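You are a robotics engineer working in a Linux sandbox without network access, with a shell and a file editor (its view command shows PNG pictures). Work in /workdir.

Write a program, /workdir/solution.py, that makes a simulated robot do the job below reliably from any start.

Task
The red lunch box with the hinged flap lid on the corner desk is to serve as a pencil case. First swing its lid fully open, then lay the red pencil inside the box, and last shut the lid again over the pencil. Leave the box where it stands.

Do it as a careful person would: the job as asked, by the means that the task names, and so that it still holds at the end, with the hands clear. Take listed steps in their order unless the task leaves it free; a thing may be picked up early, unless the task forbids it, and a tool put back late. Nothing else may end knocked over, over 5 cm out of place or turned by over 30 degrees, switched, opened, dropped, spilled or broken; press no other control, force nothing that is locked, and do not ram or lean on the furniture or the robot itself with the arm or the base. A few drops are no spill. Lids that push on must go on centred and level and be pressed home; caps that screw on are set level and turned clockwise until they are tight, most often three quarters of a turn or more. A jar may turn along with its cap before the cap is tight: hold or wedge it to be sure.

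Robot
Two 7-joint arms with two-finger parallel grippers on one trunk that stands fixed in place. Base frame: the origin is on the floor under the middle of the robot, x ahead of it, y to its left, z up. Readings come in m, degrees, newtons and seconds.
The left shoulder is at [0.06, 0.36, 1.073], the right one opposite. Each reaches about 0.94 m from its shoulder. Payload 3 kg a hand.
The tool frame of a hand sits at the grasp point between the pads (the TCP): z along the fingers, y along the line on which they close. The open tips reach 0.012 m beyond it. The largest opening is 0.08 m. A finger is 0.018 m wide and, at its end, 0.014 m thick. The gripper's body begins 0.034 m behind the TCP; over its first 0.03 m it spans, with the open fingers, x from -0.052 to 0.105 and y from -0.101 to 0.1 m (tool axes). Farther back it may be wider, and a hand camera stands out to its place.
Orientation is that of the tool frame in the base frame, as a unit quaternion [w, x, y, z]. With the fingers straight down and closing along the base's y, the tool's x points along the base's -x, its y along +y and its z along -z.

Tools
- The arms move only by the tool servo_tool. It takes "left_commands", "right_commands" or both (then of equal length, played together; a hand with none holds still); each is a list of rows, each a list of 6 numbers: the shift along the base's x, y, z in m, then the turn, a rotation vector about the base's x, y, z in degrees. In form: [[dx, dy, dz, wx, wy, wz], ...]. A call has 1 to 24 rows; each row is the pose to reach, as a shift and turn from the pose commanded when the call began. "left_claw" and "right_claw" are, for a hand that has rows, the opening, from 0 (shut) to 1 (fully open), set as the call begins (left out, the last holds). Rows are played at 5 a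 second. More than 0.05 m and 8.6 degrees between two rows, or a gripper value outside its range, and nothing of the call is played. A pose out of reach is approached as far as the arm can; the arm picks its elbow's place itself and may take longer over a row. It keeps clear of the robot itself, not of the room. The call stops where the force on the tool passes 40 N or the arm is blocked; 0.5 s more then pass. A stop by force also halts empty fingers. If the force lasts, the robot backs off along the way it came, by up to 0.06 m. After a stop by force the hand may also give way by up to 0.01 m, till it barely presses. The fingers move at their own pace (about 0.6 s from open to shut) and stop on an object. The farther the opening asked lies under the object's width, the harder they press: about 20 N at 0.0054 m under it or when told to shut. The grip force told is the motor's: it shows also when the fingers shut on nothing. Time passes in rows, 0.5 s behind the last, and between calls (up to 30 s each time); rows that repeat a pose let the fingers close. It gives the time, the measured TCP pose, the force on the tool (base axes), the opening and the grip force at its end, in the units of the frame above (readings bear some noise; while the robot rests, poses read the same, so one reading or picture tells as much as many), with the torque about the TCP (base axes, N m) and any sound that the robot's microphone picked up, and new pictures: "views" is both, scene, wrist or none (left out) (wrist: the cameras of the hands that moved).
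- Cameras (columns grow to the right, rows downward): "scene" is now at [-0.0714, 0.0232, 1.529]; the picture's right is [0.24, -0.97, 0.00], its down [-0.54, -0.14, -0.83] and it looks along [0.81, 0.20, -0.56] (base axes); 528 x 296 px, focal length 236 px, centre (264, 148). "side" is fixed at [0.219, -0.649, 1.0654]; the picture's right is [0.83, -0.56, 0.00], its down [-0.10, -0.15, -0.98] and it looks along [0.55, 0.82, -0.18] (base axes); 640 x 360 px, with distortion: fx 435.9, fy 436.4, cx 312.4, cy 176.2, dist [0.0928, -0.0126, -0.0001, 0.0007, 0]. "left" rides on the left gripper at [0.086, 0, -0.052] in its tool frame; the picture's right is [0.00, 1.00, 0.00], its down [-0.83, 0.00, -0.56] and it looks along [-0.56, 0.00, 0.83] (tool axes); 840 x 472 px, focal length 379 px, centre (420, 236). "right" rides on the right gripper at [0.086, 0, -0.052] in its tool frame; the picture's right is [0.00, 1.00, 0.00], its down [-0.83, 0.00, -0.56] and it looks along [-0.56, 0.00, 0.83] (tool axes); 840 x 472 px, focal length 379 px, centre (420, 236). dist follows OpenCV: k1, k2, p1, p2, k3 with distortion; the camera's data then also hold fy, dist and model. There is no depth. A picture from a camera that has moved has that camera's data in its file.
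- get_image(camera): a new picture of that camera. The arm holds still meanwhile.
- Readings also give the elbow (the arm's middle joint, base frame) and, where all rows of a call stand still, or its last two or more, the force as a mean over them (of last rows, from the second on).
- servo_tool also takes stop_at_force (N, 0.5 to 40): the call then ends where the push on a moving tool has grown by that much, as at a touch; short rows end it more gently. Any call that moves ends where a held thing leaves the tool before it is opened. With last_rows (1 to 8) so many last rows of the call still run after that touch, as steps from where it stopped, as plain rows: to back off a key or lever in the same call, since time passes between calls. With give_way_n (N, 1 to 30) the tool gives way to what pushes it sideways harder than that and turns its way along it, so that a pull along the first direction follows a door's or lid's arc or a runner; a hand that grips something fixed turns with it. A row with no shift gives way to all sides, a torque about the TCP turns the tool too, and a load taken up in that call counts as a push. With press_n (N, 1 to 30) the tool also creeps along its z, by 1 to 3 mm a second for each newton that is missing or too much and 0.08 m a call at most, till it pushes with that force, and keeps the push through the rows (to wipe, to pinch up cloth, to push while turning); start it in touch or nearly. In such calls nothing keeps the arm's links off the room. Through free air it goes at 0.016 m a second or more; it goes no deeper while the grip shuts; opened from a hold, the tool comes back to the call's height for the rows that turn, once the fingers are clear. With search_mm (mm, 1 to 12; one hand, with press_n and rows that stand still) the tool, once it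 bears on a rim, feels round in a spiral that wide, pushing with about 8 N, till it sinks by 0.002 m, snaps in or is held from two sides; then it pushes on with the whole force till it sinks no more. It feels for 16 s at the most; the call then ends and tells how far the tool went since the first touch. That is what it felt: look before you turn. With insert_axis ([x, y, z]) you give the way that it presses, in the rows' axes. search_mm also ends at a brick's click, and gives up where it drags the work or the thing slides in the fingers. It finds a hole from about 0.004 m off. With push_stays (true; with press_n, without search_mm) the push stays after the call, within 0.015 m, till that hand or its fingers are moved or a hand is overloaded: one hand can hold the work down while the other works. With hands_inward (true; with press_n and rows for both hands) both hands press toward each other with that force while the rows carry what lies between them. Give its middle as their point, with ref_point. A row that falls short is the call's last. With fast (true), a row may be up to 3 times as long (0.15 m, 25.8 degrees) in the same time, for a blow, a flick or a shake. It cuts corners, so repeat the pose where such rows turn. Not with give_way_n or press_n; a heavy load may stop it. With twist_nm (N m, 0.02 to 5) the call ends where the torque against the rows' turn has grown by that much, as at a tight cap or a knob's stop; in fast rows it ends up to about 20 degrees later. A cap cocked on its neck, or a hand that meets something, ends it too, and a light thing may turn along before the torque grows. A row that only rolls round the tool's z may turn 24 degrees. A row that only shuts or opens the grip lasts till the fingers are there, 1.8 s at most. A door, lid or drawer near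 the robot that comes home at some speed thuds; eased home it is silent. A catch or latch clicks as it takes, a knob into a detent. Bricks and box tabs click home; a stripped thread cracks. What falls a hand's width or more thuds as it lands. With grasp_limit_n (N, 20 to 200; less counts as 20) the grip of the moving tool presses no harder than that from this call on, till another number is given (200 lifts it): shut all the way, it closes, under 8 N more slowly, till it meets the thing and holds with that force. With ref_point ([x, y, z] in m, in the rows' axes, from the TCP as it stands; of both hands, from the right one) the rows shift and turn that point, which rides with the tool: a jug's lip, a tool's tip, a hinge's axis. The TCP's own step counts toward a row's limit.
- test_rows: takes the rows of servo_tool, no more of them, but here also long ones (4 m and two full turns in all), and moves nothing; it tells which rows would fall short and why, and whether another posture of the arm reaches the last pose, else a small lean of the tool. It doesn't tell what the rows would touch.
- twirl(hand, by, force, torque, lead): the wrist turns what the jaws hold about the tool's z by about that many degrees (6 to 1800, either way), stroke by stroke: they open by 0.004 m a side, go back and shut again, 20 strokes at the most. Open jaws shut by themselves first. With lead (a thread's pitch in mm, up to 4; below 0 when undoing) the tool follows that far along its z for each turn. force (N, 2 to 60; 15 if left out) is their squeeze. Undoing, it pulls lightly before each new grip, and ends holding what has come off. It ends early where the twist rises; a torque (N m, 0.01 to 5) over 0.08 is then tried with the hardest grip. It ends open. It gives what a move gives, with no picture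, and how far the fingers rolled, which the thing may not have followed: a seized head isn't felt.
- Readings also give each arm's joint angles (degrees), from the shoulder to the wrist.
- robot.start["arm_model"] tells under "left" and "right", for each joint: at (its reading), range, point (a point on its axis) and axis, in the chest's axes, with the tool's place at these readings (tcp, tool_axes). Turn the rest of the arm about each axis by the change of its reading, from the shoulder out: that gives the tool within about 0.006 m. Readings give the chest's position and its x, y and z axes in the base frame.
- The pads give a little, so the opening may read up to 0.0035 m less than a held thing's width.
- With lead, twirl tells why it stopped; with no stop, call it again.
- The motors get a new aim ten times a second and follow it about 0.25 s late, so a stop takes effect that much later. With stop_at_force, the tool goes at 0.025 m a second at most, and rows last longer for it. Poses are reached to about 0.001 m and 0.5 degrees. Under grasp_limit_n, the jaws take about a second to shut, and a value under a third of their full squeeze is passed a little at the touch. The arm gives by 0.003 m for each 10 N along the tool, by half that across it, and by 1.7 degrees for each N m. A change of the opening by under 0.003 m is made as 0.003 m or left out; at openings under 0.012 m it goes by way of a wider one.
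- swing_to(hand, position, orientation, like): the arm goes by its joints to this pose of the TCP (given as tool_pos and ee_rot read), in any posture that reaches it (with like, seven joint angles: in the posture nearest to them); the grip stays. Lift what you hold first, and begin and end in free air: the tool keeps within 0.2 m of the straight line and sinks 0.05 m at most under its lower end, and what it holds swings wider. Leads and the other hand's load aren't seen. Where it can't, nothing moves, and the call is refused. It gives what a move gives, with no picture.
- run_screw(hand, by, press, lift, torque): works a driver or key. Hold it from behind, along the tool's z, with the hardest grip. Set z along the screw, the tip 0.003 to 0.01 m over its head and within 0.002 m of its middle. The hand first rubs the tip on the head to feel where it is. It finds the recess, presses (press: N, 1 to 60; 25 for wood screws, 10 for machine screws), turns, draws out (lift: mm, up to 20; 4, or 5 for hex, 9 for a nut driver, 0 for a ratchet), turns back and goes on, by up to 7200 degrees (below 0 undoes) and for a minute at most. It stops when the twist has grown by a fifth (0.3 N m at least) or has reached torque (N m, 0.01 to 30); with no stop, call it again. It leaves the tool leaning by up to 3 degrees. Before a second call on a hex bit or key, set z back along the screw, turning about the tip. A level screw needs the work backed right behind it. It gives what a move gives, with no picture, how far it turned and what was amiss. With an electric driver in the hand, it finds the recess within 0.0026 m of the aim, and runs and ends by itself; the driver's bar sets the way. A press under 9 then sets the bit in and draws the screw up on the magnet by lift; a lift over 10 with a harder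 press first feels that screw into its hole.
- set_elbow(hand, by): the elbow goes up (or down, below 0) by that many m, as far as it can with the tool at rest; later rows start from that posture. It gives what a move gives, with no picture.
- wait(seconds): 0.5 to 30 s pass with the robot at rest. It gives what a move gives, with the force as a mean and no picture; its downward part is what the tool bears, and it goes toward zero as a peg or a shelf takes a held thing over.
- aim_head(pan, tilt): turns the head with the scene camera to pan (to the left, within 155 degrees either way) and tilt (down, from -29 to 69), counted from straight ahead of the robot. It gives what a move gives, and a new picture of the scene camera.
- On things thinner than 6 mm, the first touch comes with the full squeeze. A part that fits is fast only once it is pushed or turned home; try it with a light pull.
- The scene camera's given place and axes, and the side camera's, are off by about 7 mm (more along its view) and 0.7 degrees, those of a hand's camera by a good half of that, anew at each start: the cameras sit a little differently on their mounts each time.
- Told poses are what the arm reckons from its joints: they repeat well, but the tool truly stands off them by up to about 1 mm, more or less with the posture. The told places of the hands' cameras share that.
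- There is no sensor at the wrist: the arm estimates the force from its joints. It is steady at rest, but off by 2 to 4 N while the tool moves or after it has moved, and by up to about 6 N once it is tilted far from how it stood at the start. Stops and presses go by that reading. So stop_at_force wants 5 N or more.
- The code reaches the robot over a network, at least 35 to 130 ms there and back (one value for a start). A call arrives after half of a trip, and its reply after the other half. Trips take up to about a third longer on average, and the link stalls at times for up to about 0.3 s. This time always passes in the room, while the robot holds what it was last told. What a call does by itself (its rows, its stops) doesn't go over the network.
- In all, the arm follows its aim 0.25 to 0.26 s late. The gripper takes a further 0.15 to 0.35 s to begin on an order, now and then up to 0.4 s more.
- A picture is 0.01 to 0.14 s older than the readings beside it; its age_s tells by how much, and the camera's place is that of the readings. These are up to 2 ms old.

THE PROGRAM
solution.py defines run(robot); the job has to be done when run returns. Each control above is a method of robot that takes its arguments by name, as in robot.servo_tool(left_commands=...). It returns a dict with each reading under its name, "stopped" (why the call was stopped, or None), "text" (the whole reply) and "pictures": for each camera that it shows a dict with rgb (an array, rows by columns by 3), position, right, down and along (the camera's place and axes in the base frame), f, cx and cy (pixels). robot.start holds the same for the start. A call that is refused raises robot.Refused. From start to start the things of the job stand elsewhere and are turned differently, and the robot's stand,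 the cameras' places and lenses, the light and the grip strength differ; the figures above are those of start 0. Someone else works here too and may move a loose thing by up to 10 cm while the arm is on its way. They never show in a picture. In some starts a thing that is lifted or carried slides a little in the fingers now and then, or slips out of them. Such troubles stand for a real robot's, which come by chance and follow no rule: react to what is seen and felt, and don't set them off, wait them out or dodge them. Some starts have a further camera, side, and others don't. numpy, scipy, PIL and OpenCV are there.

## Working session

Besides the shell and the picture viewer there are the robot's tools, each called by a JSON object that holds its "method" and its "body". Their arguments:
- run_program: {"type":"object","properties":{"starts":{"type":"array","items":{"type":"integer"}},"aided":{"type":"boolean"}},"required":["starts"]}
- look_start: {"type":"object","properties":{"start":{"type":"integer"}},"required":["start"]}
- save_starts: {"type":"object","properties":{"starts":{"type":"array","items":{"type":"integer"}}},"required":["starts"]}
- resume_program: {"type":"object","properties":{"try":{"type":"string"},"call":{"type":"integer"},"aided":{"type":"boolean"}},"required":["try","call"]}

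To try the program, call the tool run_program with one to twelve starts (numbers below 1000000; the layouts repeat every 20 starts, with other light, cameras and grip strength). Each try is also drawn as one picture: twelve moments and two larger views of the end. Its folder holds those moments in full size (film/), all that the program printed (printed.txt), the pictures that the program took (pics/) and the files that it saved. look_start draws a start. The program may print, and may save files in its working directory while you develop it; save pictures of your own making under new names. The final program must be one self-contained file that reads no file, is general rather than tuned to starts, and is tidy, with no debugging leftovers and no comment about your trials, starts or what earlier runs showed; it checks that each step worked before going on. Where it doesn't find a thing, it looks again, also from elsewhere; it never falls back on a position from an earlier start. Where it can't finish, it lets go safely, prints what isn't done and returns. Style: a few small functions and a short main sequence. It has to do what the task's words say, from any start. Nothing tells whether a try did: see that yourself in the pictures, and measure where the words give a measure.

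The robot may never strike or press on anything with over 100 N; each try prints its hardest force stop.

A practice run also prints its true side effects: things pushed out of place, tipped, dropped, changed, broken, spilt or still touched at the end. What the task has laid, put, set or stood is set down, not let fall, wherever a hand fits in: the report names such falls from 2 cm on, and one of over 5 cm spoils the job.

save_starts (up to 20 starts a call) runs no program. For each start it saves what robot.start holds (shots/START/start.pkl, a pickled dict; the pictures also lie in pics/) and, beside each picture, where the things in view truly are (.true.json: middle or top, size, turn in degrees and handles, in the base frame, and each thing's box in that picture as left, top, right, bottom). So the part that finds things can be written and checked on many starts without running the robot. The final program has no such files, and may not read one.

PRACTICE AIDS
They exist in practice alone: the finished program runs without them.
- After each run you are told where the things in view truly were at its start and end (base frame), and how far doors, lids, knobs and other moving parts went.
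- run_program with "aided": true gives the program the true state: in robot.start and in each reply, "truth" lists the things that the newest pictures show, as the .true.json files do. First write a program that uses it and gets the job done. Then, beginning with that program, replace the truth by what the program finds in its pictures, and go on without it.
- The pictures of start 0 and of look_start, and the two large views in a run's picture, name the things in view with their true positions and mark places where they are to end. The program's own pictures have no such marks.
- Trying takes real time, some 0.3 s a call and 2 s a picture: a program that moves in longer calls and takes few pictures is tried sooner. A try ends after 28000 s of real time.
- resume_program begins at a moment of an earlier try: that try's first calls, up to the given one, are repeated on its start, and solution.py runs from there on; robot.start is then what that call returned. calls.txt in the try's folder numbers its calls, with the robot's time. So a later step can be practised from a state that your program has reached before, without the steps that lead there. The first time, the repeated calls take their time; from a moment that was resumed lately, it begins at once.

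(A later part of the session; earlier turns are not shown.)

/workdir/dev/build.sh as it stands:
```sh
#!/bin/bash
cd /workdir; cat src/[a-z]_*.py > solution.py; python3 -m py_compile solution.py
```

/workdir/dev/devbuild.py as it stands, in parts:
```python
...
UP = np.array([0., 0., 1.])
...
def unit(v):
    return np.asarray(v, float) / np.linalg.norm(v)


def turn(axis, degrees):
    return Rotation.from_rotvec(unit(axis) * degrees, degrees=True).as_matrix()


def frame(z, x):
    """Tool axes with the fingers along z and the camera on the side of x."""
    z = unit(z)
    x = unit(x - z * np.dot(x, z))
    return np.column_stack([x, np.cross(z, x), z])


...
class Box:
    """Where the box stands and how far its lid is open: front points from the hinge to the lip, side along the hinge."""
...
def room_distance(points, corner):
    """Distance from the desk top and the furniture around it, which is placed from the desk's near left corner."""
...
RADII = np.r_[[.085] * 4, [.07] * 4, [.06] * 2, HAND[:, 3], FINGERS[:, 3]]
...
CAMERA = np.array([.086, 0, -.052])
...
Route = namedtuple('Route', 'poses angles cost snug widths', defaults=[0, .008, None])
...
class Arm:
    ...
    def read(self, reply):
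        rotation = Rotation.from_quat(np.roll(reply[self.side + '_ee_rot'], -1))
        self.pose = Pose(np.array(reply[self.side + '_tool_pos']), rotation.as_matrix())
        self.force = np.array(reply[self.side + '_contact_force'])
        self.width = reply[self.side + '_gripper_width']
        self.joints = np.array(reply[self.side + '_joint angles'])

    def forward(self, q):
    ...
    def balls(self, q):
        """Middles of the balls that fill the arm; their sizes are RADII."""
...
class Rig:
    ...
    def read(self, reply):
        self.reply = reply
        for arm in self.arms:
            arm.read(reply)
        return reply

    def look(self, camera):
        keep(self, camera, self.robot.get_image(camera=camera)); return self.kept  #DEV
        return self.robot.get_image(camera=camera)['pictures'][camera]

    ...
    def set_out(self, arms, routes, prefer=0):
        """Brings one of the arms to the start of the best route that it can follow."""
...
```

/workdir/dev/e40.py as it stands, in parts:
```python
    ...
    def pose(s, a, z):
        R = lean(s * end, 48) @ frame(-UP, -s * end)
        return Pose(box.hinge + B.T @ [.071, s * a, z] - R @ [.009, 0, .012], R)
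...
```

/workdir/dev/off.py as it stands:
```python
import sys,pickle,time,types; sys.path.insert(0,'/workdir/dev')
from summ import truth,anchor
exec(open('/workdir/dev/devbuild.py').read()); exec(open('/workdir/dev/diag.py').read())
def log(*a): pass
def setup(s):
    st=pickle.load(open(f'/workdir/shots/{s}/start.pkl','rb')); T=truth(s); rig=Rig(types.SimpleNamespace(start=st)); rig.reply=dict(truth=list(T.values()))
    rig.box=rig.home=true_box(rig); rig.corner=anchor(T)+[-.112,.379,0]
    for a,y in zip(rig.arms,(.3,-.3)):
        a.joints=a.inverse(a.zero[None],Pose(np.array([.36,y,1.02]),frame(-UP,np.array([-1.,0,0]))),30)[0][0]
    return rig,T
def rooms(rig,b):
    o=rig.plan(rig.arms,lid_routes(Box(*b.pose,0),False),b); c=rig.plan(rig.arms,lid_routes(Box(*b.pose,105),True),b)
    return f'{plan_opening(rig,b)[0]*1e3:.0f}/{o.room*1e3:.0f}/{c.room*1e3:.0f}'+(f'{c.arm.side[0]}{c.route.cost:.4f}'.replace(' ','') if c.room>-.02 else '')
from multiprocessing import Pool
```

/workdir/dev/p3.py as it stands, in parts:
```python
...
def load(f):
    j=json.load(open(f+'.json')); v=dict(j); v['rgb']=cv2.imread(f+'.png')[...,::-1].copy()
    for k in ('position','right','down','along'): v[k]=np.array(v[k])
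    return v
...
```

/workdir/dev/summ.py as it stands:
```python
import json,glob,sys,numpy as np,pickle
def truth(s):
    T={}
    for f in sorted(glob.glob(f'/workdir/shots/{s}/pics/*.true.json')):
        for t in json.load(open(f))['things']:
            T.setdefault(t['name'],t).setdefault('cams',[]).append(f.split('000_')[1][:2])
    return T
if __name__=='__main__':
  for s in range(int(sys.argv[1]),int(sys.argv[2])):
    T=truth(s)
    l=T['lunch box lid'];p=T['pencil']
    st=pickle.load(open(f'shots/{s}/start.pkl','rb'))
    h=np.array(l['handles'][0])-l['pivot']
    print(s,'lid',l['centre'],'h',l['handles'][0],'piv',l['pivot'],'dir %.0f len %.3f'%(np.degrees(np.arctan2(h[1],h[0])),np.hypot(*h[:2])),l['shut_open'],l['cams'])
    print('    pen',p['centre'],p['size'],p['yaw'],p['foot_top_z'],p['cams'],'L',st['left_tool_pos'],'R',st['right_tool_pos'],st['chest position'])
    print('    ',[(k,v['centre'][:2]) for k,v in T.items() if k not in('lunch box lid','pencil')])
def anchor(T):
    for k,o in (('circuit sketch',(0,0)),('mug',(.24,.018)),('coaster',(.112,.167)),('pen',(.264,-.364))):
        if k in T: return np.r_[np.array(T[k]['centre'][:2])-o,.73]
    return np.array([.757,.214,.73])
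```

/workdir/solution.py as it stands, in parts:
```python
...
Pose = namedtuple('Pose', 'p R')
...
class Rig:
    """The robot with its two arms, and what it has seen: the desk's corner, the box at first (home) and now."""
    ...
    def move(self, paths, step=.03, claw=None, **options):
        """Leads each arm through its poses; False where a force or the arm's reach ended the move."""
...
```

View /workdir/runs/088_start35012/film.png

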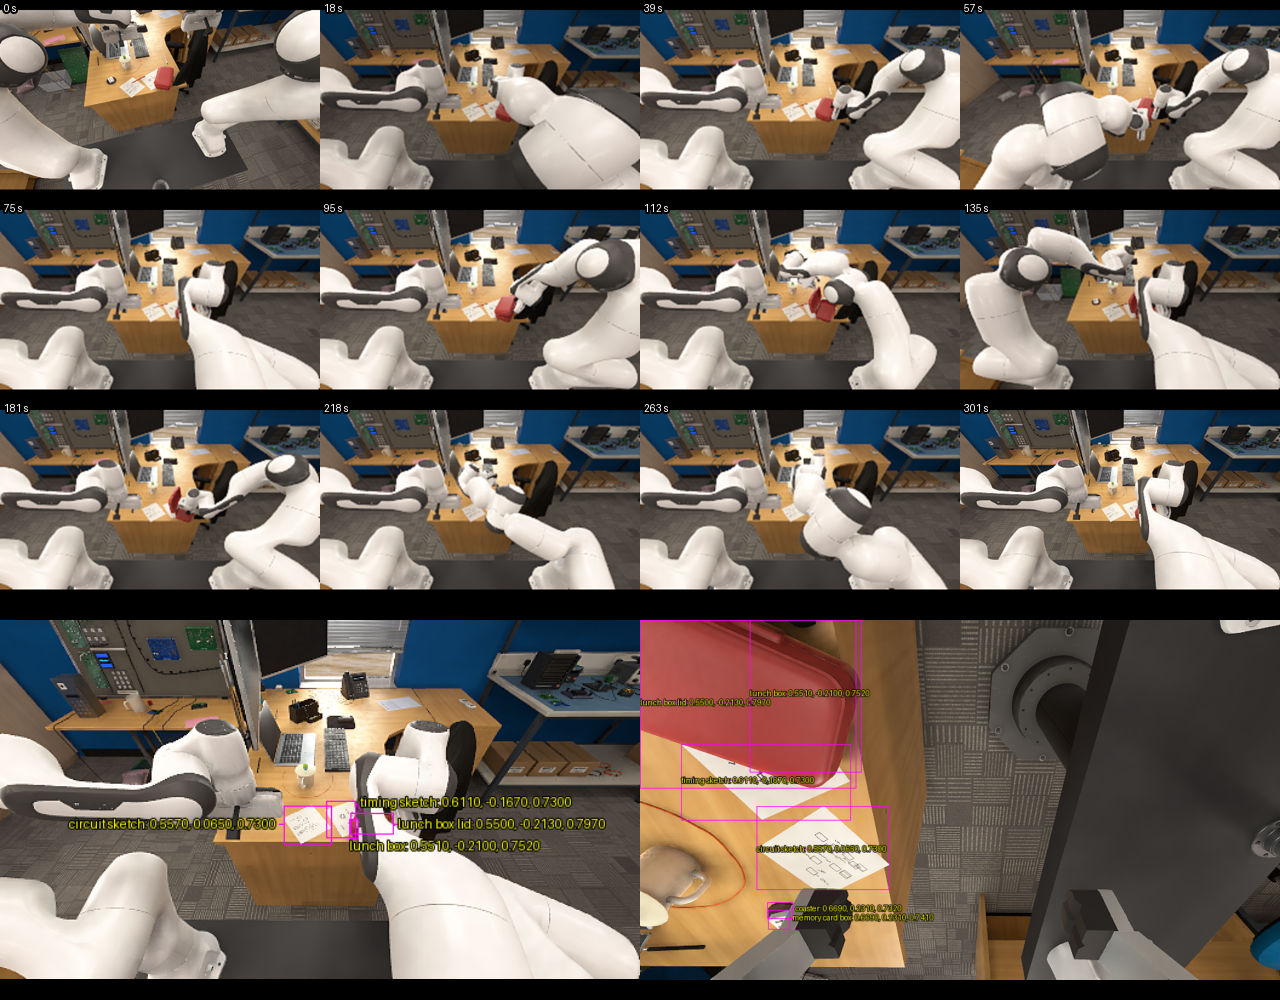

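```bash
cd /workdir; cat runs/088_start35012/pics/000_left.json; echo; cat runs/088_start35012/pics/000_right.json; echo; cat runs/088_start35012/pics/005_left.json; echo; ls runs/088_start35012/pics | grep left.json; python3 - <<'EOF'
import json,glob
for f in glob.glob('/workdir/shots/12/pics/*.true.json'):
    for t in json.load(open(f))['things']:
        if 'monitor' in t['name']: print(t)
EOF
grep -h "stopped in" runs/08[458]*/log.txt | sed 's/row [0-9]*/row/' | cut -c1-110 | sort | uniq -c; grep -c refused runs/08[458]*/log.txt | grep -v ':0'
```

```text
{"position": [0.5358, 0.0381, 1.116], "right": [0.0021, 1.0, 0.0003], "down": [0.8268, -0.0019, 0.5624], "along": [0.5624, -0.001, -0.8268], "f": 379.3, "cx": 420.0, "cy": 236.0, "age_s": 0.033}
{"position": [0.4092, -0.3802, 1.1879], "right": [0.0018, 1.0, 0.0006], "down": [0.8278, -0.0018, 0.561], "along": [0.561, -0.0005, -0.8278], "f": 379.3, "cx": 420.0, "cy": 236.0, "age_s": 0.053}
{"position": [0.4048, 0.3603, 1.0686], "right": [0.8382, 0.5041, 0.2078], "down": [0.4806, -0.8631, 0.1553], "along": [0.2576, -0.0303, -0.9657], "f": 379.3, "cx": 420.0, "cy": 236.0, "age_s": 0.043}
000_left.json
005_left.json
106_left.json
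      1    !! stopped in row (left hand): the arm was blocked (forearm on the other arm); the commanded pose is now th
      8    !! stopped in row (left hand): the force on the tool passed its limit at 40 N (the readings are from after 
      1    !! stopped in row (left hand): the held thing left the tool; the commanded pose is now the measured one []
      3    !! stopped in row (right hand): the force on the tool passed its limit at 40 N (the readings are from after
      1    !! stopped in row (right hand): the force on the tool passed its limit at 41 N (the readings are from after
      5    !! stopped in row (right hand): the held thing left the tool; the commanded pose is now the measured one []
runs/084_start100/log.txt:1
runs/084_start101/log.txt:6
runs/084_start102/log.txt:1
runs/084_start106/log.txt:1
runs/084_start108/log.txt:1
runs/084_start109/log.txt:2
runs/084_start113/log.txt:1
runs/084_start117/log.txt:2
runs/085_start101/log.txt:6
runs/085_start117/log.txt:1
runs/085_start22/log.txt:1
runs/085_start40/log.txt:3
runs/088_start30000/log.txt:1
```

```bash
cd /workdir; bash dev/build.sh; cat >> solution.py <<'EOF'

def run(robot):
    rig = Rig(robot)
    print([a.pose.p for a in rig.arms])
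    print(rig.move({arm: [Pose(np.array([.28, .56 * np.sign(arm.points[0, 1]), 1.12]), arm.aim.R)] for arm in rig.arms}, step=.04))
    robot.aim_head(pan=0, tilt=30)
EOF
python3 - <<'EOF'
import pickle
for s in range(20):
    st=pickle.load(open(f'/workdir/shots/{s}/start.pkl','rb')); print(s,st['left_tool_pos'],st['right_tool_pos'])
EOF
grep -B3 -A3 refused runs/085_start101/log.txt | cut -c1-120 | head -50
```

```text
0 [0.5616, 0.1545, 1.1078] [0.4958, -0.2476, 1.124]
1 [0.6343, 0.2397, 1.078] [0.4802, -0.2025, 1.0566]
2 [0.6269, 0.189, 1.1021] [0.6313, -0.2981, 1.1424]
3 [0.4885, 0.2582, 1.1251] [0.4678, -0.243, 1.1401]
4 [0.6406, 0.1426, 1.1404] [0.5291, -0.3323, 1.1044]
5 [0.4918, 0.2635, 1.0678] [0.4919, -0.1481, 1.0751]
6 [0.5921, 0.1457, 1.0829] [0.4767, -0.2507, 1.1249]
7 [0.5858, 0.2503, 1.1143] [0.5801, -0.2944, 1.1141]
8 [0.6264, 0.2361, 1.1389] [0.5698, -0.4007, 1.1083]
9 [0.4997, 0.2769, 1.0634] [0.5178, -0.2316, 1.1327]
10 [0.6697, 0.1898, 1.0514] [0.5372, -0.332, 1.0927]
11 [0.5104, 0.2128, 1.0804] [0.5592, -0.3827, 1.0675]
12 [0.579, 0.0237, 1.1209] [0.5581, -0.4004, 1.1475]
13 [0.5608, 0.1951, 1.1059] [0.4507, -0.2698, 1.0772]
14 [0.57, 0.2612, 1.1398] [0.4832, -0.2019, 1.0975]
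15 [0.4656, 0.1367, 1.0726] [0.5919, -0.3641, 1.1515]
16 [0.4807, 0.2368, 1.1066] [0.5391, -0.1168, 1.149]
17 [0.5652, 0.2559, 1.1067] [0.4649, -0.2202, 1.1365]
18 [0.5688, 0.1552, 1.0731] [0.5529, -0.2976, 1.0485]
19 [0.6471, 0.1553, 1.1164] [0.5855, -0.2958, 1.0577]
    2,1/0/1/-0.0 11,1/3/1/0.0 7,2/0/1/0.0 12,3/5/2/0.0 20,5/3/2/0.0 30,8/9/2/0.0 25,13/11/1/0.0 29,17/15/2/0.0 27,19/17/
  plan left 0.03 0
  plan right 0.03 0.0072
   refused it found no way there; nothing moved
  plan right 0.03 0.0086
   refused it found no way there; nothing moved
  plan right 0.03 0.0136
  plan right 0.03 0.0
  plan right 0.03 0.0
--
   !! stopped in row 7 (right hand): the held thing left the tool; the commanded pose is now the measured one []
  plan left 0.029 0
  plan right 0.03 0.0072
   refused it found no way there; nothing moved
  plan right 0.03 0.0086
   refused it found no way there; nothing moved
  plan right 0.03 0.0136
  plan right 0.03 0.0
  plan right 0.03 0.0
--
    -0,2/2/1/-0.0 11,4/3/1/-0.0 16,6/2/0/0.0 24,10/4/0/0.1 20,14/5/0/0.1 26,16/13/4/0.1 28,18/12/4/0.1 28,19/12/4/0.1 29
  plan left 0.03 0
  plan right 0.03 0.0072
   refused it found no way there; nothing moved
  plan right 0.03 0.0086
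   refused it found no way there; nothing moved
  plan right 0.03 0.0136
  plan right 0.03 0.0
  plan right 0.03 0.0
```

{"method": "run_program", "body": {"starts": [35012], "aided": true}}

```text
start 35012: the program ran to its end; ended at 6 s after 2 calls; force stops 0; side effects: none; picture: runs/090_start35012/film.png
truly, at the start (base frame, m): lunch box lid middle [0.553, -0.216, 0.797], turned to -0.0 degrees (shut 0.0, open 105.0); pencil middle [0.619, 0.006, 0.734], turned 111.0 degrees; mug cover middle [0.815, 0.079, 0.834], turned 0.0 degrees; circuit sketch middle [0.557, 0.064, 0.73], its own corners [[0.449, 0.082, 0.73], [0.531, -0.042, 0.73], [0.664, 0.046, 0.73], [0.583, 0.17, 0.73]], 100% lying open; mug middle [0.797, 0.082, 0.773], turned 170.0 degrees; test wire middle [0.784, 0.084, 0.731]; memory card box middle [0.669, 0.231, 0.741], turned 20.0 degrees; coaster middle [0.669, 0.231, 0.732], turned 0.0 degrees; timing sketch middle [0.612, -0.168, 0.73], its own corners [[0.591, -0.321, 0.73], [0.741, -0.252, 0.73], [0.632, -0.016, 0.73], [0.483, -0.084, 0.731]], 100% lying open; lunch box middle [0.554, -0.214, 0.752], turned -25.0 degrees; silver first monitor middle [0.925, 0.289, 1.245], turned to 0.0 degrees (shut 0.0, open 25.0); fleece wrap middle [0.72, -0.561, 0.79], its own corners [[1.017, -0.641, 0.765], [0.535, -0.287, 0.658], [0.639, -0.547, 0.42], [0.918, -0.683, 0.594]], 17% lying open
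truly, at the end (base frame, m): lunch box lid middle [0.553, -0.216, 0.797], turned to -0.0 degrees (shut 0.0, open 105.0); pencil middle [0.619, 0.006, 0.734], turned 111.0 degrees
truly, parts that move: lunch box lid turns from 0 (shut) to 105 (open) degrees: -0 at the start, -0 to -0 on the way, -0 at the end; silver first monitor turns from 0 (shut) to 25 (open) degrees: 0 at the start, 0 to 0 on the way, 0 at the end
[array([0.6227, 0.0396, 1.0635]), array([ 0.496 , -0.3801,  1.1359])]
True
```

```bash
cd /workdir; cat > solution.py <<'EOF'
def run(robot):
    robot.aim_head(pan=0, tilt=30)
EOF
sed -n 1,115p runs/088_start35012/calls.txt | grep -v test_rows | paste -sd' ' | fold -w 200
```

```text
1 3.8 s servo_tool 2 5.1 s aim_head 3 7.3 s swing_to 5 7.5 s get_image 6 10.4 s swing_to 8 14.8 s swing_to 10 15.0 s get_image 11 17.7 s swing_to 13 17.9 s get_image 14 21.1 s swing_to 16 21.3 s get_i
mage 17 24.1 s swing_to 19 32.6 s swing_to 21 32.9 s get_image 22 34.5 s servo_tool 23 35.9 s servo_tool 24 37.3 s servo_tool 25 39.1 s servo_tool 26 42.8 s swing_to 28 44.8 s servo_tool 29 46.2 s ser
vo_tool 30 48.0 s servo_tool 31 49.4 s servo_tool 32 50.8 s servo_tool 33 52.2 s servo_tool 34 53.6 s servo_tool 35 55.0 s servo_tool 36 56.8 s servo_tool 37 58.6 s servo_tool 38 62.2 s swing_to 40 66
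.0 s swing_to 42 66.2 s get_image 43 69.2 s swing_to 45 69.4 s get_image 46 72.6 s swing_to 48 72.8 s get_image 49 75.1 s swing_to 51 84.1 s swing_to 53 85.6 s servo_tool 54 85.7 s get_image 55 87.3 s
 servo_tool 56 88.7 s servo_tool 57 89.7 s servo_tool 58 91.7 s servo_tool 59 93.6 s servo_tool 60 95.4 s servo_tool 61 97.2 s servo_tool 62 99.0 s servo_tool 63 100.8 s servo_tool 64 102.7 s servo_to
ol 65 104.5 s servo_tool 66 106.3 s servo_tool 67 108.1 s servo_tool 68 109.9 s servo_tool 69 112.1 s servo_tool 70 116.2 s swing_to 72 119.6 s swing_to 74 119.8 s get_image 75 122.7 s swing_to 77 122
.9 s get_image 78 126.2 s swing_to 80 126.4 s get_image 81 130.8 s swing_to 83 135.0 s swing_to 85 137.1 s servo_tool 86 137.2 s get_image 87 141.3 s swing_to 89 159.5 s swing_to 91 162.5 s servo_tool
 92 162.6 s get_image 93 164.1 s servo_tool 94 166.7 s servo_tool 95 167.9 s servo_tool 96 170.5 s servo_tool 97 176.1 s servo_tool 98 179.3 s servo_tool 99 181.3 s servo_tool 100 182.7 s servo_tool 1
01 184.9 s servo_tool 102 188.3 s servo_tool 103 193.7 s swing_to 105 196.0 s servo_tool 106 196.1 s get_image 107 199.0 s swing_to 109 199.2 s get_image 110 202.5 s swing_to 112 202.7 s get_image 113
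 207.0 s swing_to 115 214.0 s swing_to
```

{"method": "resume_program", "body": {"try": "088_start35012", "call": 20, "aided": true}}

```text
start 35012: the program ran to its end; ended at 34 s after 1 calls; force stops 0; side effects: none; picture: runs/091_start35012/film.png
truly, at the start (base frame, m): lunch box lid middle [0.553, -0.216, 0.797], turned to -0.0 degrees (shut 0.0, open 105.0); pencil middle [0.619, 0.006, 0.734], turned 111.0 degrees; mug cover middle [0.815, 0.079, 0.834], turned 0.0 degrees; circuit sketch middle [0.557, 0.064, 0.73], its own corners [[0.449, 0.082, 0.73], [0.531, -0.042, 0.73], [0.664, 0.046, 0.73], [0.583, 0.17, 0.73]], 100% lying open; mug middle [0.797, 0.082, 0.773], turned 170.0 degrees; test wire middle [0.784, 0.084, 0.731]; memory card box middle [0.669, 0.231, 0.741], turned 20.0 degrees; coaster middle [0.669, 0.231, 0.732], turned 0.0 degrees; timing sketch middle [0.612, -0.168, 0.73], its own corners [[0.591, -0.321, 0.73], [0.741, -0.252, 0.73], [0.632, -0.016, 0.73], [0.483, -0.084, 0.731]], 100% lying open; lunch box middle [0.554, -0.214, 0.752], turned -25.0 degrees; silver first monitor middle [0.925, 0.289, 1.245], turned to 0.0 degrees (shut 0.0, open 25.0); fleece wrap middle [0.72, -0.561, 0.79], its own corners [[1.017, -0.641, 0.765], [0.535, -0.287, 0.658], [0.639, -0.547, 0.42], [0.918, -0.683, 0.594]], 17% lying open
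truly, at the end (base frame, m): lunch box lid middle [0.553, -0.216, 0.797], turned to -0.0 degrees (shut 0.0, open 105.0); pencil middle [0.619, 0.006, 0.734], turned 111.0 degrees; lunch box middle [0.554, -0.214, 0.752], turned -25.0 degrees; timing sketch middle [0.612, -0.168, 0.73], its own corners [[0.591, -0.321, 0.73], [0.741, -0.252, 0.73], [0.632, -0.016, 0.73], [0.483, -0.084, 0.731]], 100% lying open; pen middle [0.821, -0.3, 0.734], turned 0.0 degrees; fleece wrap middle [0.72, -0.561, 0.79], its own corners [[1.017, -0.641, 0.765], [0.535, -0.287, 0.658], [0.639, -0.547, 0.42], [0.918, -0.683, 0.594]], 17% lying open; circuit sketch middle [0.557, 0.064, 0.73], its own corners [[0.449, 0.082, 0.73], [0.531, -0.042, 0.73], [0.664, 0.046, 0.73], [0.583, 0.17, 0.73]], 100% lying open; memory card box middle [0.669, 0.231, 0.741], turned 20.0 degrees; coaster middle [0.669, 0.231, 0.732], turned 0.0 degrees
truly, parts that move: lunch box lid turns from 0 (shut) to 105 (open) degrees: -0 at the start, -0 to -0 on the way, -0 at the end; silver first monitor turns from 0 (shut) to 25 (open) degrees: 0 at the start, 0 to 0 on the way, 0 at the end
```

{"method": "resume_program", "body": {"try": "088_start35012", "call": 80, "aided": true}}

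```text
start 35012: the program ran to its end; ended at 128 s after 1 calls; force stops 0; side effects: none; picture: runs/092_start35012/film.png
truly, at the start (base frame, m): lunch box lid middle [0.553, -0.216, 0.797], turned to -0.0 degrees (shut 0.0, open 105.0); pencil middle [0.619, 0.006, 0.734], turned 111.0 degrees; mug cover middle [0.815, 0.079, 0.834], turned 0.0 degrees; circuit sketch middle [0.557, 0.064, 0.73], its own corners [[0.449, 0.082, 0.73], [0.531, -0.042, 0.73], [0.664, 0.046, 0.73], [0.583, 0.17, 0.73]], 100% lying open; mug middle [0.797, 0.082, 0.773], turned 170.0 degrees; test wire middle [0.784, 0.084, 0.731]; memory card box middle [0.669, 0.231, 0.741], turned 20.0 degrees; coaster middle [0.669, 0.231, 0.732], turned 0.0 degrees; timing sketch middle [0.612, -0.168, 0.73], its own corners [[0.591, -0.321, 0.73], [0.741, -0.252, 0.73], [0.632, -0.016, 0.73], [0.483, -0.084, 0.731]], 100% lying open; lunch box middle [0.554, -0.214, 0.752], turned -25.0 degrees; silver first monitor middle [0.925, 0.289, 1.245], turned to 0.0 degrees (shut 0.0, open 25.0); fleece wrap middle [0.72, -0.561, 0.79], its own corners [[1.017, -0.641, 0.765], [0.535, -0.287, 0.658], [0.639, -0.547, 0.42], [0.918, -0.683, 0.594]], 17% lying open
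truly, at the end (base frame, m): lunch box lid middle [0.597, -0.112, 0.84], turned to 105.0 degrees (shut 0.0, open 105.0); pencil middle [0.619, 0.006, 0.734], turned 111.0 degrees; lunch box top [0.55, -0.213, 0.734], turned -25.0 degrees; lunch box middle [0.55, -0.213, 0.752], turned -25.0 degrees; circuit sketch middle [0.557, 0.064, 0.73], its own corners [[0.449, 0.082, 0.73], [0.531, -0.042, 0.73], [0.664, 0.046, 0.73], [0.583, 0.17, 0.73]], 100% lying open; timing sketch middle [0.614, -0.166, 0.73], its own corners [[0.597, -0.319, 0.73], [0.745, -0.246, 0.73], [0.632, -0.013, 0.73], [0.483, -0.085, 0.731]], 100% lying open; fleece wrap middle [0.72, -0.562, 0.79], its own corners [[1.017, -0.641, 0.765], [0.535, -0.287, 0.658], [0.64, -0.548, 0.42], [0.918, -0.683, 0.594]], 17% lying open; memory card box middle [0.669, 0.231, 0.741], turned 20.0 degrees; coaster middle [0.669, 0.231, 0.732], turned 0.0 degrees
truly, parts that move: lunch box lid turns from 0 (shut) to 105 (open) degrees: -0 at the start, -0 to 105 on the way, 105 at the end; silver first monitor turns from 0 (shut) to 25 (open) degrees: 0 at the start, 0 to 0 on the way, 0 at the end; office chair seat turns from 0 (shut) to 360 (open) degrees: -0 at the start, -0 to -0 on the way, -0 at the end
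```

{"method": "resume_program", "body": {"try": "088_start35012", "call": 86, "aided": true}}

```text
start 35012: the program ran to its end; ended at 138 s after 1 calls; force stops 0; side effects: none; picture: runs/093_start35012/film.png
truly, at the start (base frame, m): lunch box lid middle [0.553, -0.216, 0.797], turned to -0.0 degrees (shut 0.0, open 105.0); pencil middle [0.619, 0.006, 0.734], turned 111.0 degrees; mug cover middle [0.815, 0.079, 0.834], turned 0.0 degrees; circuit sketch middle [0.557, 0.064, 0.73], its own corners [[0.449, 0.082, 0.73], [0.531, -0.042, 0.73], [0.664, 0.046, 0.73], [0.583, 0.17, 0.73]], 100% lying open; mug middle [0.797, 0.082, 0.773], turned 170.0 degrees; test wire middle [0.784, 0.084, 0.731]; memory card box middle [0.669, 0.231, 0.741], turned 20.0 degrees; coaster middle [0.669, 0.231, 0.732], turned 0.0 degrees; timing sketch middle [0.612, -0.168, 0.73], its own corners [[0.591, -0.321, 0.73], [0.741, -0.252, 0.73], [0.632, -0.016, 0.73], [0.483, -0.084, 0.731]], 100% lying open; lunch box middle [0.554, -0.214, 0.752], turned -25.0 degrees; silver first monitor middle [0.925, 0.289, 1.245], turned to 0.0 degrees (shut 0.0, open 25.0); fleece wrap middle [0.72, -0.561, 0.79], its own corners [[1.017, -0.641, 0.765], [0.535, -0.287, 0.658], [0.639, -0.547, 0.42], [0.918, -0.683, 0.594]], 17% lying open
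truly, at the end (base frame, m): lunch box lid middle [0.597, -0.112, 0.84], turned to 105.0 degrees (shut 0.0, open 105.0); pencil middle [0.619, 0.006, 0.734], turned 111.0 degrees; lunch box top [0.55, -0.213, 0.734], turned -25.0 degrees; mug cover middle [0.815, 0.079, 0.834], turned 0.0 degrees; mug middle [0.797, 0.082, 0.773], turned 170.0 degrees; circuit sketch middle [0.557, 0.064, 0.73], its own corners [[0.449, 0.082, 0.73], [0.531, -0.042, 0.73], [0.664, 0.046, 0.73], [0.583, 0.17, 0.73]], 100% lying open; test wire middle [0.784, 0.084, 0.731]; memory card box middle [0.669, 0.231, 0.741], turned 20.0 degrees; coaster middle [0.669, 0.231, 0.732], turned 0.0 degrees; lunch box middle [0.55, -0.213, 0.752], turned -25.0 degrees; timing sketch middle [0.614, -0.166, 0.73], its own corners [[0.597, -0.319, 0.73], [0.745, -0.246, 0.73], [0.632, -0.013, 0.73], [0.483, -0.085, 0.731]], 100% lying open; silver first monitor middle [0.923, 0.29, 1.245], turned to -0.2 degrees (shut 0.0, open 25.0)
truly, parts that move: lunch box lid turns from 0 (shut) to 105 (open) degrees: -0 at the start, -0 to 105 on the way, 105 at the end; silver first monitor turns from 0 (shut) to 25 (open) degrees: 0 at the start, -0.2 to 0 on the way, -0.2 at the end
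```

{"method": "resume_program", "body": {"try": "088_start35012", "call": 88, "aided": true}}

```text
start 35012: the program ran to its end; ended at 143 s after 1 calls; force stops 0; side effects: none; picture: runs/094_start35012/film.png
truly, at the start (base frame, m): lunch box lid middle [0.553, -0.216, 0.797], turned to -0.0 degrees (shut 0.0, open 105.0); pencil middle [0.619, 0.006, 0.734], turned 111.0 degrees; mug cover middle [0.815, 0.079, 0.834], turned 0.0 degrees; circuit sketch middle [0.557, 0.064, 0.73], its own corners [[0.449, 0.082, 0.73], [0.531, -0.042, 0.73], [0.664, 0.046, 0.73], [0.583, 0.17, 0.73]], 100% lying open; mug middle [0.797, 0.082, 0.773], turned 170.0 degrees; test wire middle [0.784, 0.084, 0.731]; memory card box middle [0.669, 0.231, 0.741], turned 20.0 degrees; coaster middle [0.669, 0.231, 0.732], turned 0.0 degrees; timing sketch middle [0.612, -0.168, 0.73], its own corners [[0.591, -0.321, 0.73], [0.741, -0.252, 0.73], [0.632, -0.016, 0.73], [0.483, -0.084, 0.731]], 100% lying open; lunch box middle [0.554, -0.214, 0.752], turned -25.0 degrees; silver first monitor middle [0.925, 0.289, 1.245], turned to 0.0 degrees (shut 0.0, open 25.0); fleece wrap middle [0.72, -0.561, 0.79], its own corners [[1.017, -0.641, 0.765], [0.535, -0.287, 0.658], [0.639, -0.547, 0.42], [0.918, -0.683, 0.594]], 17% lying open
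truly, at the end (base frame, m): lunch box lid middle [0.597, -0.112, 0.84], turned to 105.0 degrees (shut 0.0, open 105.0); pencil middle [0.619, 0.006, 0.734], turned 111.0 degrees; lunch box top [0.55, -0.213, 0.734], turned -25.0 degrees; lunch box middle [0.55, -0.213, 0.752], turned -25.0 degrees; circuit sketch middle [0.557, 0.064, 0.73], its own corners [[0.449, 0.082, 0.73], [0.531, -0.042, 0.73], [0.664, 0.046, 0.73], [0.583, 0.17, 0.73]], 100% lying open; timing sketch middle [0.614, -0.166, 0.73], its own corners [[0.597, -0.319, 0.73], [0.745, -0.246, 0.73], [0.632, -0.013, 0.73], [0.483, -0.085, 0.731]], 100% lying open; memory card box middle [0.669, 0.231, 0.741], turned 20.0 degrees; coaster middle [0.669, 0.231, 0.732], turned 0.0 degrees
truly, parts that move: lunch box lid turns from 0 (shut) to 105 (open) degrees: -0 at the start, -0 to 105 on the way, 105 at the end; silver first monitor turns from 0 (shut) to 25 (open) degrees: 0 at the start, -0.2 to 0 on the way, -0.2 at the end
```

```bash
cd /workdir; cat > solution.py <<'EOF'
def run(robot):
    print(robot.start['left_joint angles'], robot.start['left_tool_pos'], robot.start['left_ee_rot'], robot.start['left_elbow'])
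    print(robot.start['text'][:600])
    robot.aim_head(pan=25, tilt=20)
EOF
```

```text
(no output)
```

{"method": "resume_program", "body": {"try": "088_start35012", "call": 81, "aided": true}}

```text
start 35012: the program ran to its end; ended at 132 s after 1 calls; force stops 0; side effects: none; picture: runs/095_start35012/film.png
truly, at the start (base frame, m): lunch box lid middle [0.553, -0.216, 0.797], turned to -0.0 degrees (shut 0.0, open 105.0); pencil middle [0.619, 0.006, 0.734], turned 111.0 degrees; mug cover middle [0.815, 0.079, 0.834], turned 0.0 degrees; circuit sketch middle [0.557, 0.064, 0.73], its own corners [[0.449, 0.082, 0.73], [0.531, -0.042, 0.73], [0.664, 0.046, 0.73], [0.583, 0.17, 0.73]], 100% lying open; mug middle [0.797, 0.082, 0.773], turned 170.0 degrees; test wire middle [0.784, 0.084, 0.731]; memory card box middle [0.669, 0.231, 0.741], turned 20.0 degrees; coaster middle [0.669, 0.231, 0.732], turned 0.0 degrees; timing sketch middle [0.612, -0.168, 0.73], its own corners [[0.591, -0.321, 0.73], [0.741, -0.252, 0.73], [0.632, -0.016, 0.73], [0.483, -0.084, 0.731]], 100% lying open; lunch box middle [0.554, -0.214, 0.752], turned -25.0 degrees; silver first monitor middle [0.925, 0.289, 1.245], turned to 0.0 degrees (shut 0.0, open 25.0); fleece wrap middle [0.72, -0.561, 0.79], its own corners [[1.017, -0.641, 0.765], [0.535, -0.287, 0.658], [0.639, -0.547, 0.42], [0.918, -0.683, 0.594]], 17% lying open
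truly, at the end (base frame, m): lunch box lid middle [0.597, -0.112, 0.84], turned to 105.0 degrees (shut 0.0, open 105.0); pencil middle [0.619, 0.006, 0.734], turned 111.0 degrees; lunch box top [0.55, -0.213, 0.734], turned -25.0 degrees; lunch box middle [0.55, -0.213, 0.752], turned -25.0 degrees; circuit sketch middle [0.557, 0.064, 0.73], its own corners [[0.449, 0.082, 0.73], [0.531, -0.042, 0.73], [0.664, 0.046, 0.73], [0.583, 0.17, 0.73]], 100% lying open; timing sketch middle [0.614, -0.166, 0.73], its own corners [[0.597, -0.319, 0.73], [0.745, -0.246, 0.73], [0.632, -0.013, 0.73], [0.483, -0.085, 0.731]], 100% lying open; memory card box middle [0.669, 0.231, 0.741], turned 20.0 degrees; coaster middle [0.669, 0.231, 0.732], turned 0.0 degrees
truly, parts that move: lunch box lid turns from 0 (shut) to 105 (open) degrees: -0 at the start, -0 to 105 on the way, 105 at the end; silver first monitor turns from 0 (shut) to 25 (open) degrees: 0 at the start, 0 to 0 on the way, 0 at the end
[80.8, -58.2, -48.6, 160.2, -42.0, 72.0, 65.2] [0.3299, 0.1997, 1.0201] [0.0, 0.002, 1.0, -0.002] [0.0831, 0.6071, 1.2861]
t: 130.7
left_tool_pos: [0.3299, 0.1997, 1.0201]
left_ee_rot: [0.0, 0.002, 1.0, -0.002]
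left_contact_force: [1.3, 0.7, 0.5]
left_wrist_torque: [-0.12, 0.02, 0.03]
left_gripper_width: 0.0
left_finger_force: 18.8
left_joint angles: [80.8, -58.2, -48.6, 160.2, -42.0, 72.0, 65.2]
left_elbow: [0.0831, 0.6071, 1.2861]
right_tool_pos: [0.3297, -0.1996, 1.0201]
right_ee_rot: [0.001, 0.708, -0.706, 0.001]
right_contact_force: [0.8, -0.5, 0.0]
right_wrist_torque: [0.09, 0.1, 0.04]
right_gripper_width: 0.0799
right_finger_force: 0.0
right_joint angles: [-30.3, -70.1, 55.9, 158.6, 51.5, 82.8, -102.7]
righ
```

{"method": "resume_program", "body": {"try": "088_start35012", "call": 83, "aided": true}}

```text
start 35012: the program ran to its end; ended at 136 s after 1 calls; force stops 0; side effects: none; picture: runs/096_start35012/film.png
truly, at the start (base frame, m): lunch box lid middle [0.553, -0.216, 0.797], turned to -0.0 degrees (shut 0.0, open 105.0); pencil middle [0.619, 0.006, 0.734], turned 111.0 degrees; mug cover middle [0.815, 0.079, 0.834], turned 0.0 degrees; circuit sketch middle [0.557, 0.064, 0.73], its own corners [[0.449, 0.082, 0.73], [0.531, -0.042, 0.73], [0.664, 0.046, 0.73], [0.583, 0.17, 0.73]], 100% lying open; mug middle [0.797, 0.082, 0.773], turned 170.0 degrees; test wire middle [0.784, 0.084, 0.731]; memory card box middle [0.669, 0.231, 0.741], turned 20.0 degrees; coaster middle [0.669, 0.231, 0.732], turned 0.0 degrees; timing sketch middle [0.612, -0.168, 0.73], its own corners [[0.591, -0.321, 0.73], [0.741, -0.252, 0.73], [0.632, -0.016, 0.73], [0.483, -0.084, 0.731]], 100% lying open; lunch box middle [0.554, -0.214, 0.752], turned -25.0 degrees; silver first monitor middle [0.925, 0.289, 1.245], turned to 0.0 degrees (shut 0.0, open 25.0); fleece wrap middle [0.72, -0.561, 0.79], its own corners [[1.017, -0.641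, 0.765], [0.535, -0.287, 0.658], [0.639, -0.547, 0.42], [0.918, -0.683, 0.594]], 17% lying open
truly, at the end (base frame, m): lunch box lid middle [0.597, -0.112, 0.84], turned to 105.0 degrees (shut 0.0, open 105.0); pencil middle [0.619, 0.006, 0.734], turned 111.0 degrees; lunch box top [0.55, -0.213, 0.734], turned -25.0 degrees; mug cover middle [0.815, 0.079, 0.834], turned 0.0 degrees; mug middle [0.797, 0.082, 0.773], turned 170.0 degrees; circuit sketch middle [0.557, 0.064, 0.73], its own corners [[0.449, 0.082, 0.73], [0.531, -0.042, 0.73], [0.664, 0.046, 0.73], [0.583, 0.17, 0.73]], 100% lying open; test wire middle [0.784, 0.084, 0.731]; memory card box middle [0.669, 0.231, 0.741], turned 20.0 degrees; coaster middle [0.669, 0.231, 0.732], turned 0.0 degrees; lunch box middle [0.55, -0.213, 0.752], turned -25.0 degrees; timing sketch middle [0.614, -0.166, 0.73], its own corners [[0.597, -0.319, 0.73], [0.745, -0.246, 0.73], [0.632, -0.013, 0.73], [0.483, -0.085, 0.731]], 100% lying open; silver first monitor middle [0.923, 0.29, 1.245], turned to -0.2 degrees (shut 0.0, open 25.0)
truly, parts that move: lunch box lid turns from 0 (shut) to 105 (open) degrees: -0 at the start, -0 to 105 on the way, 105 at the end; silver first monitor turns from 0 (shut) to 25 (open) degrees: 0 at the start, -0.2 to 0 on the way, -0.2 at the end
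[0.5, 26.6, 39.5, 99.3, -51.5, 67.6, -70.6] [0.6489, 0.0581, 1.0147] [-0.108, 0.88, 0.398, 0.234] [0.2581, 0.3061, 1.3271]
t: 134.9
left_tool_pos: [0.6489, 0.0581, 1.0147]
left_ee_rot: [-0.108, 0.88, 0.398, 0.234]
left_contact_force: [-1.2, 1.1, 0.6]
left_wrist_torque: [-0.26, -0.2, 0.07]
left_gripper_width: 0.0
left_finger_force: 18.8
left_joint angles: [0.5, 26.6, 39.5, 99.3, -51.5, 67.6, -70.6]
left_elbow: [0.2581, 0.3061, 1.3271]
right_tool_pos: [0.3303, -0.1997, 1.0199]
right_ee_rot: [0.001, 0.707, -0.707, 0.0]
right_contact_force: [-0.2, 0.3, 0.5]
right_wrist_torque: [-0.16, 0.02, 0.04]
right_gripper_width: 0.0799
right_finger_force: 0.0
right_joint angles: [-30.4, -70.0, 55.9, 158.5, 51.5, 82.8, -102.6]
rig
```

```bash
cd /workdir; cat > dev/p4.py <<'EOF'
exec(open('/workdir/dev/off.py').read())
rig,T=setup(12); a=rig.arms[0]; corner=np.array([.4618,.4422,.73])
q0=np.array([80.8, -58.2, -48.6, 160.2, -42.0, 72.0, 65.2]); q1=np.array([0.5, 26.6, 39.5, 99.3, -51.5, 67.6, -70.6])
for t in np.linspace(0,1,21):
    q=(q0+(q1-q0)*t)[None]; b=a.balls(q)[0]; d=room_distance(b,corner)-RADII; j=d.argmin()
    print(round(t,2),round(d[j]*1e3),j,np.round(b[j]-rig.corner,3),np.round(a.forward(q)[2].p[0],3),np.round(b[7]-rig.corner,3))
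print([t for k,t in T.items() if 'monitor' in k])
for s in range(20):
    T=truth(s)
    for k,t in T.items():
        if 'monitor' in k: print(s,t,setup(s)[0].corner); break
EOF
python3 dev/p4.py | cut -c1-500 | head -30
```

```text
0.0 193 9 [-0.102 -0.14   0.497] [0.33 0.2  1.02] [-0.151 -0.163  0.497]
0.05 188 20 [-0.056 -0.238  0.378] [0.358 0.211 1.041] [-0.145 -0.165  0.518]
0.1 169 20 [-0.037 -0.235  0.401] [0.382 0.22  1.063] [-0.14  -0.171  0.537]
0.15 153 20 [-0.021 -0.237  0.422] [0.403 0.226 1.084] [-0.136 -0.18   0.555]
0.2 139 20 [-0.008 -0.242  0.44 ] [0.422 0.228 1.104] [-0.131 -0.192  0.57 ]
0.25 126 30 [ 0.006 -0.179  0.414] [0.439 0.227 1.121] [-0.125 -0.207  0.581]
0.3 107 30 [ 0.025 -0.188  0.432] [0.454 0.222 1.135] [-0.119 -0.224  0.59 ]
0.35 89 30 [ 0.043 -0.2    0.445] [0.469 0.214 1.145] [-0.111 -0.243  0.595]
0.4 71 30 [ 0.061 -0.215  0.453] [0.484 0.204 1.151] [-0.101 -0.263  0.596]
0.45 53 18 [ 0.078 -0.24   0.517] [0.498 0.192 1.153] [-0.09  -0.283  0.594]
0.5 37 30 [ 0.096 -0.252  0.454] [0.513 0.178 1.151] [-0.077 -0.302  0.589]
0.55 30 30 [ 0.114 -0.273  0.447] [0.528 0.163 1.144] [-0.063 -0.321  0.581]
0.6 36 30 [ 0.131 -0.293  0.435] [0.542 0.148 1.134] [-0.048 -0.338  0.57 ]
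0.65 53 30 [ 0.147 -0.313  0.419] [0.557 0.134 1.121] [-0.032 -0.353  0.558]
0.7 60 21 [ 0.082 -0.279  0.474] [0.571 0.119 1.106] [-0.016 -0.367  0.545]
0.75 49 21 [ 0.108 -0.294  0.463] [0.584 0.106 1.089] [ 0.001 -0.377  0.532]
0.8 49 21 [ 0.135 -0.308  0.449] [0.597 0.093 1.072] [ 0.018 -0.386  0.519]
0.85 59 21 [ 0.161 -0.32   0.434] [0.61  0.082 1.055] [ 0.035 -0.391  0.506]
0.9 71 21 [ 0.187 -0.331  0.418] [0.622 0.072 1.039] [ 0.053 -0.394  0.495]
0.95 78 9 [ 0.114 -0.373  0.514] [0.635 0.064 1.025] [ 0.071 -0.393  0.486]
1.0 68 9 [ 0.134 -0.368  0.505] [0.649 0.058 1.015] [ 0.09  -0.389  0.479]
[]
19 {'name': 'silver first monitor', 'centre': [0.975, 0.389, 1.245], 'handles': [[0.644, 0.316, 1.254]], 'moves': 'turns', 'axis': [0.0, 0.0, 1.0], 'pivot': [0.963, 0.453, 1.254], 'now': 0.0, 'shut_open': [0.0, 25.0], 'box': [764, 348, 840, 472], 'cams': ['le', 'ri', 'sc', 'si']} [0.495 0.543 0.73 ]
```

View /workdir/runs/096_start35012/film.png

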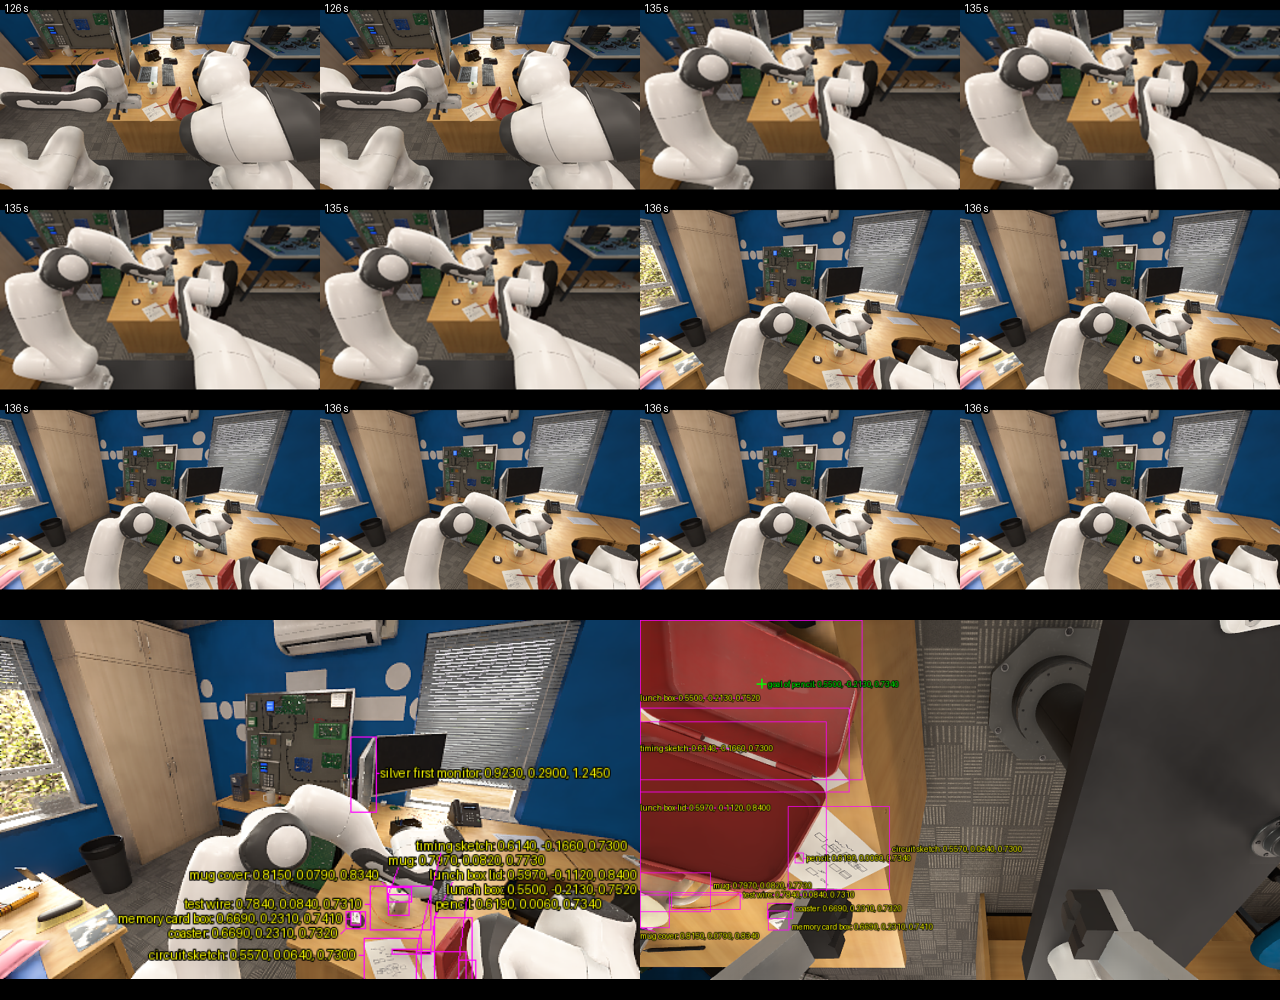

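```bash
cd /workdir; bash dev/build.sh; cat >> solution.py <<'EOF'

def run(robot):
    rig = Rig(robot)
    rig.move({arm: [Pose(np.array([.28, .56 * np.sign(arm.points[0, 1]), 1.12]), arm.aim.R)] for arm in rig.arms}, step=.04)
    rig.corner = np.array([.445, .443, .73]); rig.box = Box(.553, -.213, 245)
    target = np.array([.59, .21, 1.15]); arm = rig.arms[1]
    for cam in ([.58, -.12, 1.15], [.40, -.05, 1.15], [.48, -.1, 1.0]):
        cam = np.array(cam); look = unit(target - cam); routes = []
        for roll in (0, 90, -90, 180):
            A = turn(look, roll) @ frame(look, UP)
            R = A @ turn([0, 1, 0], 34)
            routes.append(Route([Pose(cam - R @ CAMERA, R)], [0], abs(roll) * 1e-5))
        try:
            rig.set_out([arm], routes); rig.look('right')
        except Failed as e: print(e)
EOF
```

```text
(no output)
```

{"method": "run_program", "body": {"starts": [35012], "aided": true}}

```text
start 35012: the program ran to its end; ended at 13 s after 11 calls; force stops 0; side effects: none; picture: runs/097_start35012/film.png
truly, at the start (base frame, m): lunch box lid middle [0.553, -0.216, 0.797], turned to -0.0 degrees (shut 0.0, open 105.0); pencil middle [0.619, 0.006, 0.734], turned 111.0 degrees; mug cover middle [0.815, 0.079, 0.834], turned 0.0 degrees; circuit sketch middle [0.557, 0.064, 0.73], its own corners [[0.449, 0.082, 0.73], [0.531, -0.042, 0.73], [0.664, 0.046, 0.73], [0.583, 0.17, 0.73]], 100% lying open; mug middle [0.797, 0.082, 0.773], turned 170.0 degrees; test wire middle [0.784, 0.084, 0.731]; memory card box middle [0.669, 0.231, 0.741], turned 20.0 degrees; coaster middle [0.669, 0.231, 0.732], turned 0.0 degrees; timing sketch middle [0.612, -0.168, 0.73], its own corners [[0.591, -0.321, 0.73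], [0.741, -0.252, 0.73], [0.632, -0.016, 0.73], [0.483, -0.084, 0.731]], 100% lying open; lunch box middle [0.554, -0.214, 0.752], turned -25.0 degrees; silver first monitor middle [0.925, 0.289, 1.245], turned to 0.0 degrees (shut 0.0, open 25.0); fleece wrap middle [0.72, -0.561, 0.79], its own corners [[1.017, -0.641, 0.765], [0.535, -0.287, 0.658], [0.639, -0.547, 0.42], [0.918, -0.683, 0.594]], 17% lying open
truly, at the end (base frame, m): lunch box lid middle [0.553, -0.216, 0.797], turned to -0.0 degrees (shut 0.0, open 105.0); pencil middle [0.619, 0.006, 0.734], turned 111.0 degrees; circuit sketch middle [0.557, 0.064, 0.73], its own corners [[0.449, 0.082, 0.73], [0.531, -0.042, 0.73], [0.664, 0.046, 0.73], [0.583, 0.17, 0.73]], 100% lying open; timing sketch middle [0.612, -0.168, 0.73], its own corners [[0.591, -0.321, 0.73], [0.741, -0.252, 0.73], [0.632, -0.016, 0.73], [0.483, -0.084, 0.731]], 100% lying open; lunch box middle [0.554, -0.214, 0.752], turned -25.0 degrees; mug cover middle [0.815, 0.079, 0.834], turned 0.0 degrees; mug middle [0.797, 0.082, 0.773], turned 170.0 degrees; test wire middle [0.784, 0.084, 0.731]; memory card box middle [0.669, 0.231, 0.741], turned 20.0 degrees; coaster middle [0.669, 0.231, 0.732], turned 0.0 degrees
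truly, parts that move: lunch box lid turns from 0 (shut) to 105 (open) degrees: -0 at the start, -0 to -0 on the way, -0 at the end; silver first monitor turns from 0 (shut) to 25 (open) degrees: 0 at the start, -0.2 to 0 on the way, -0.2 at the end
```

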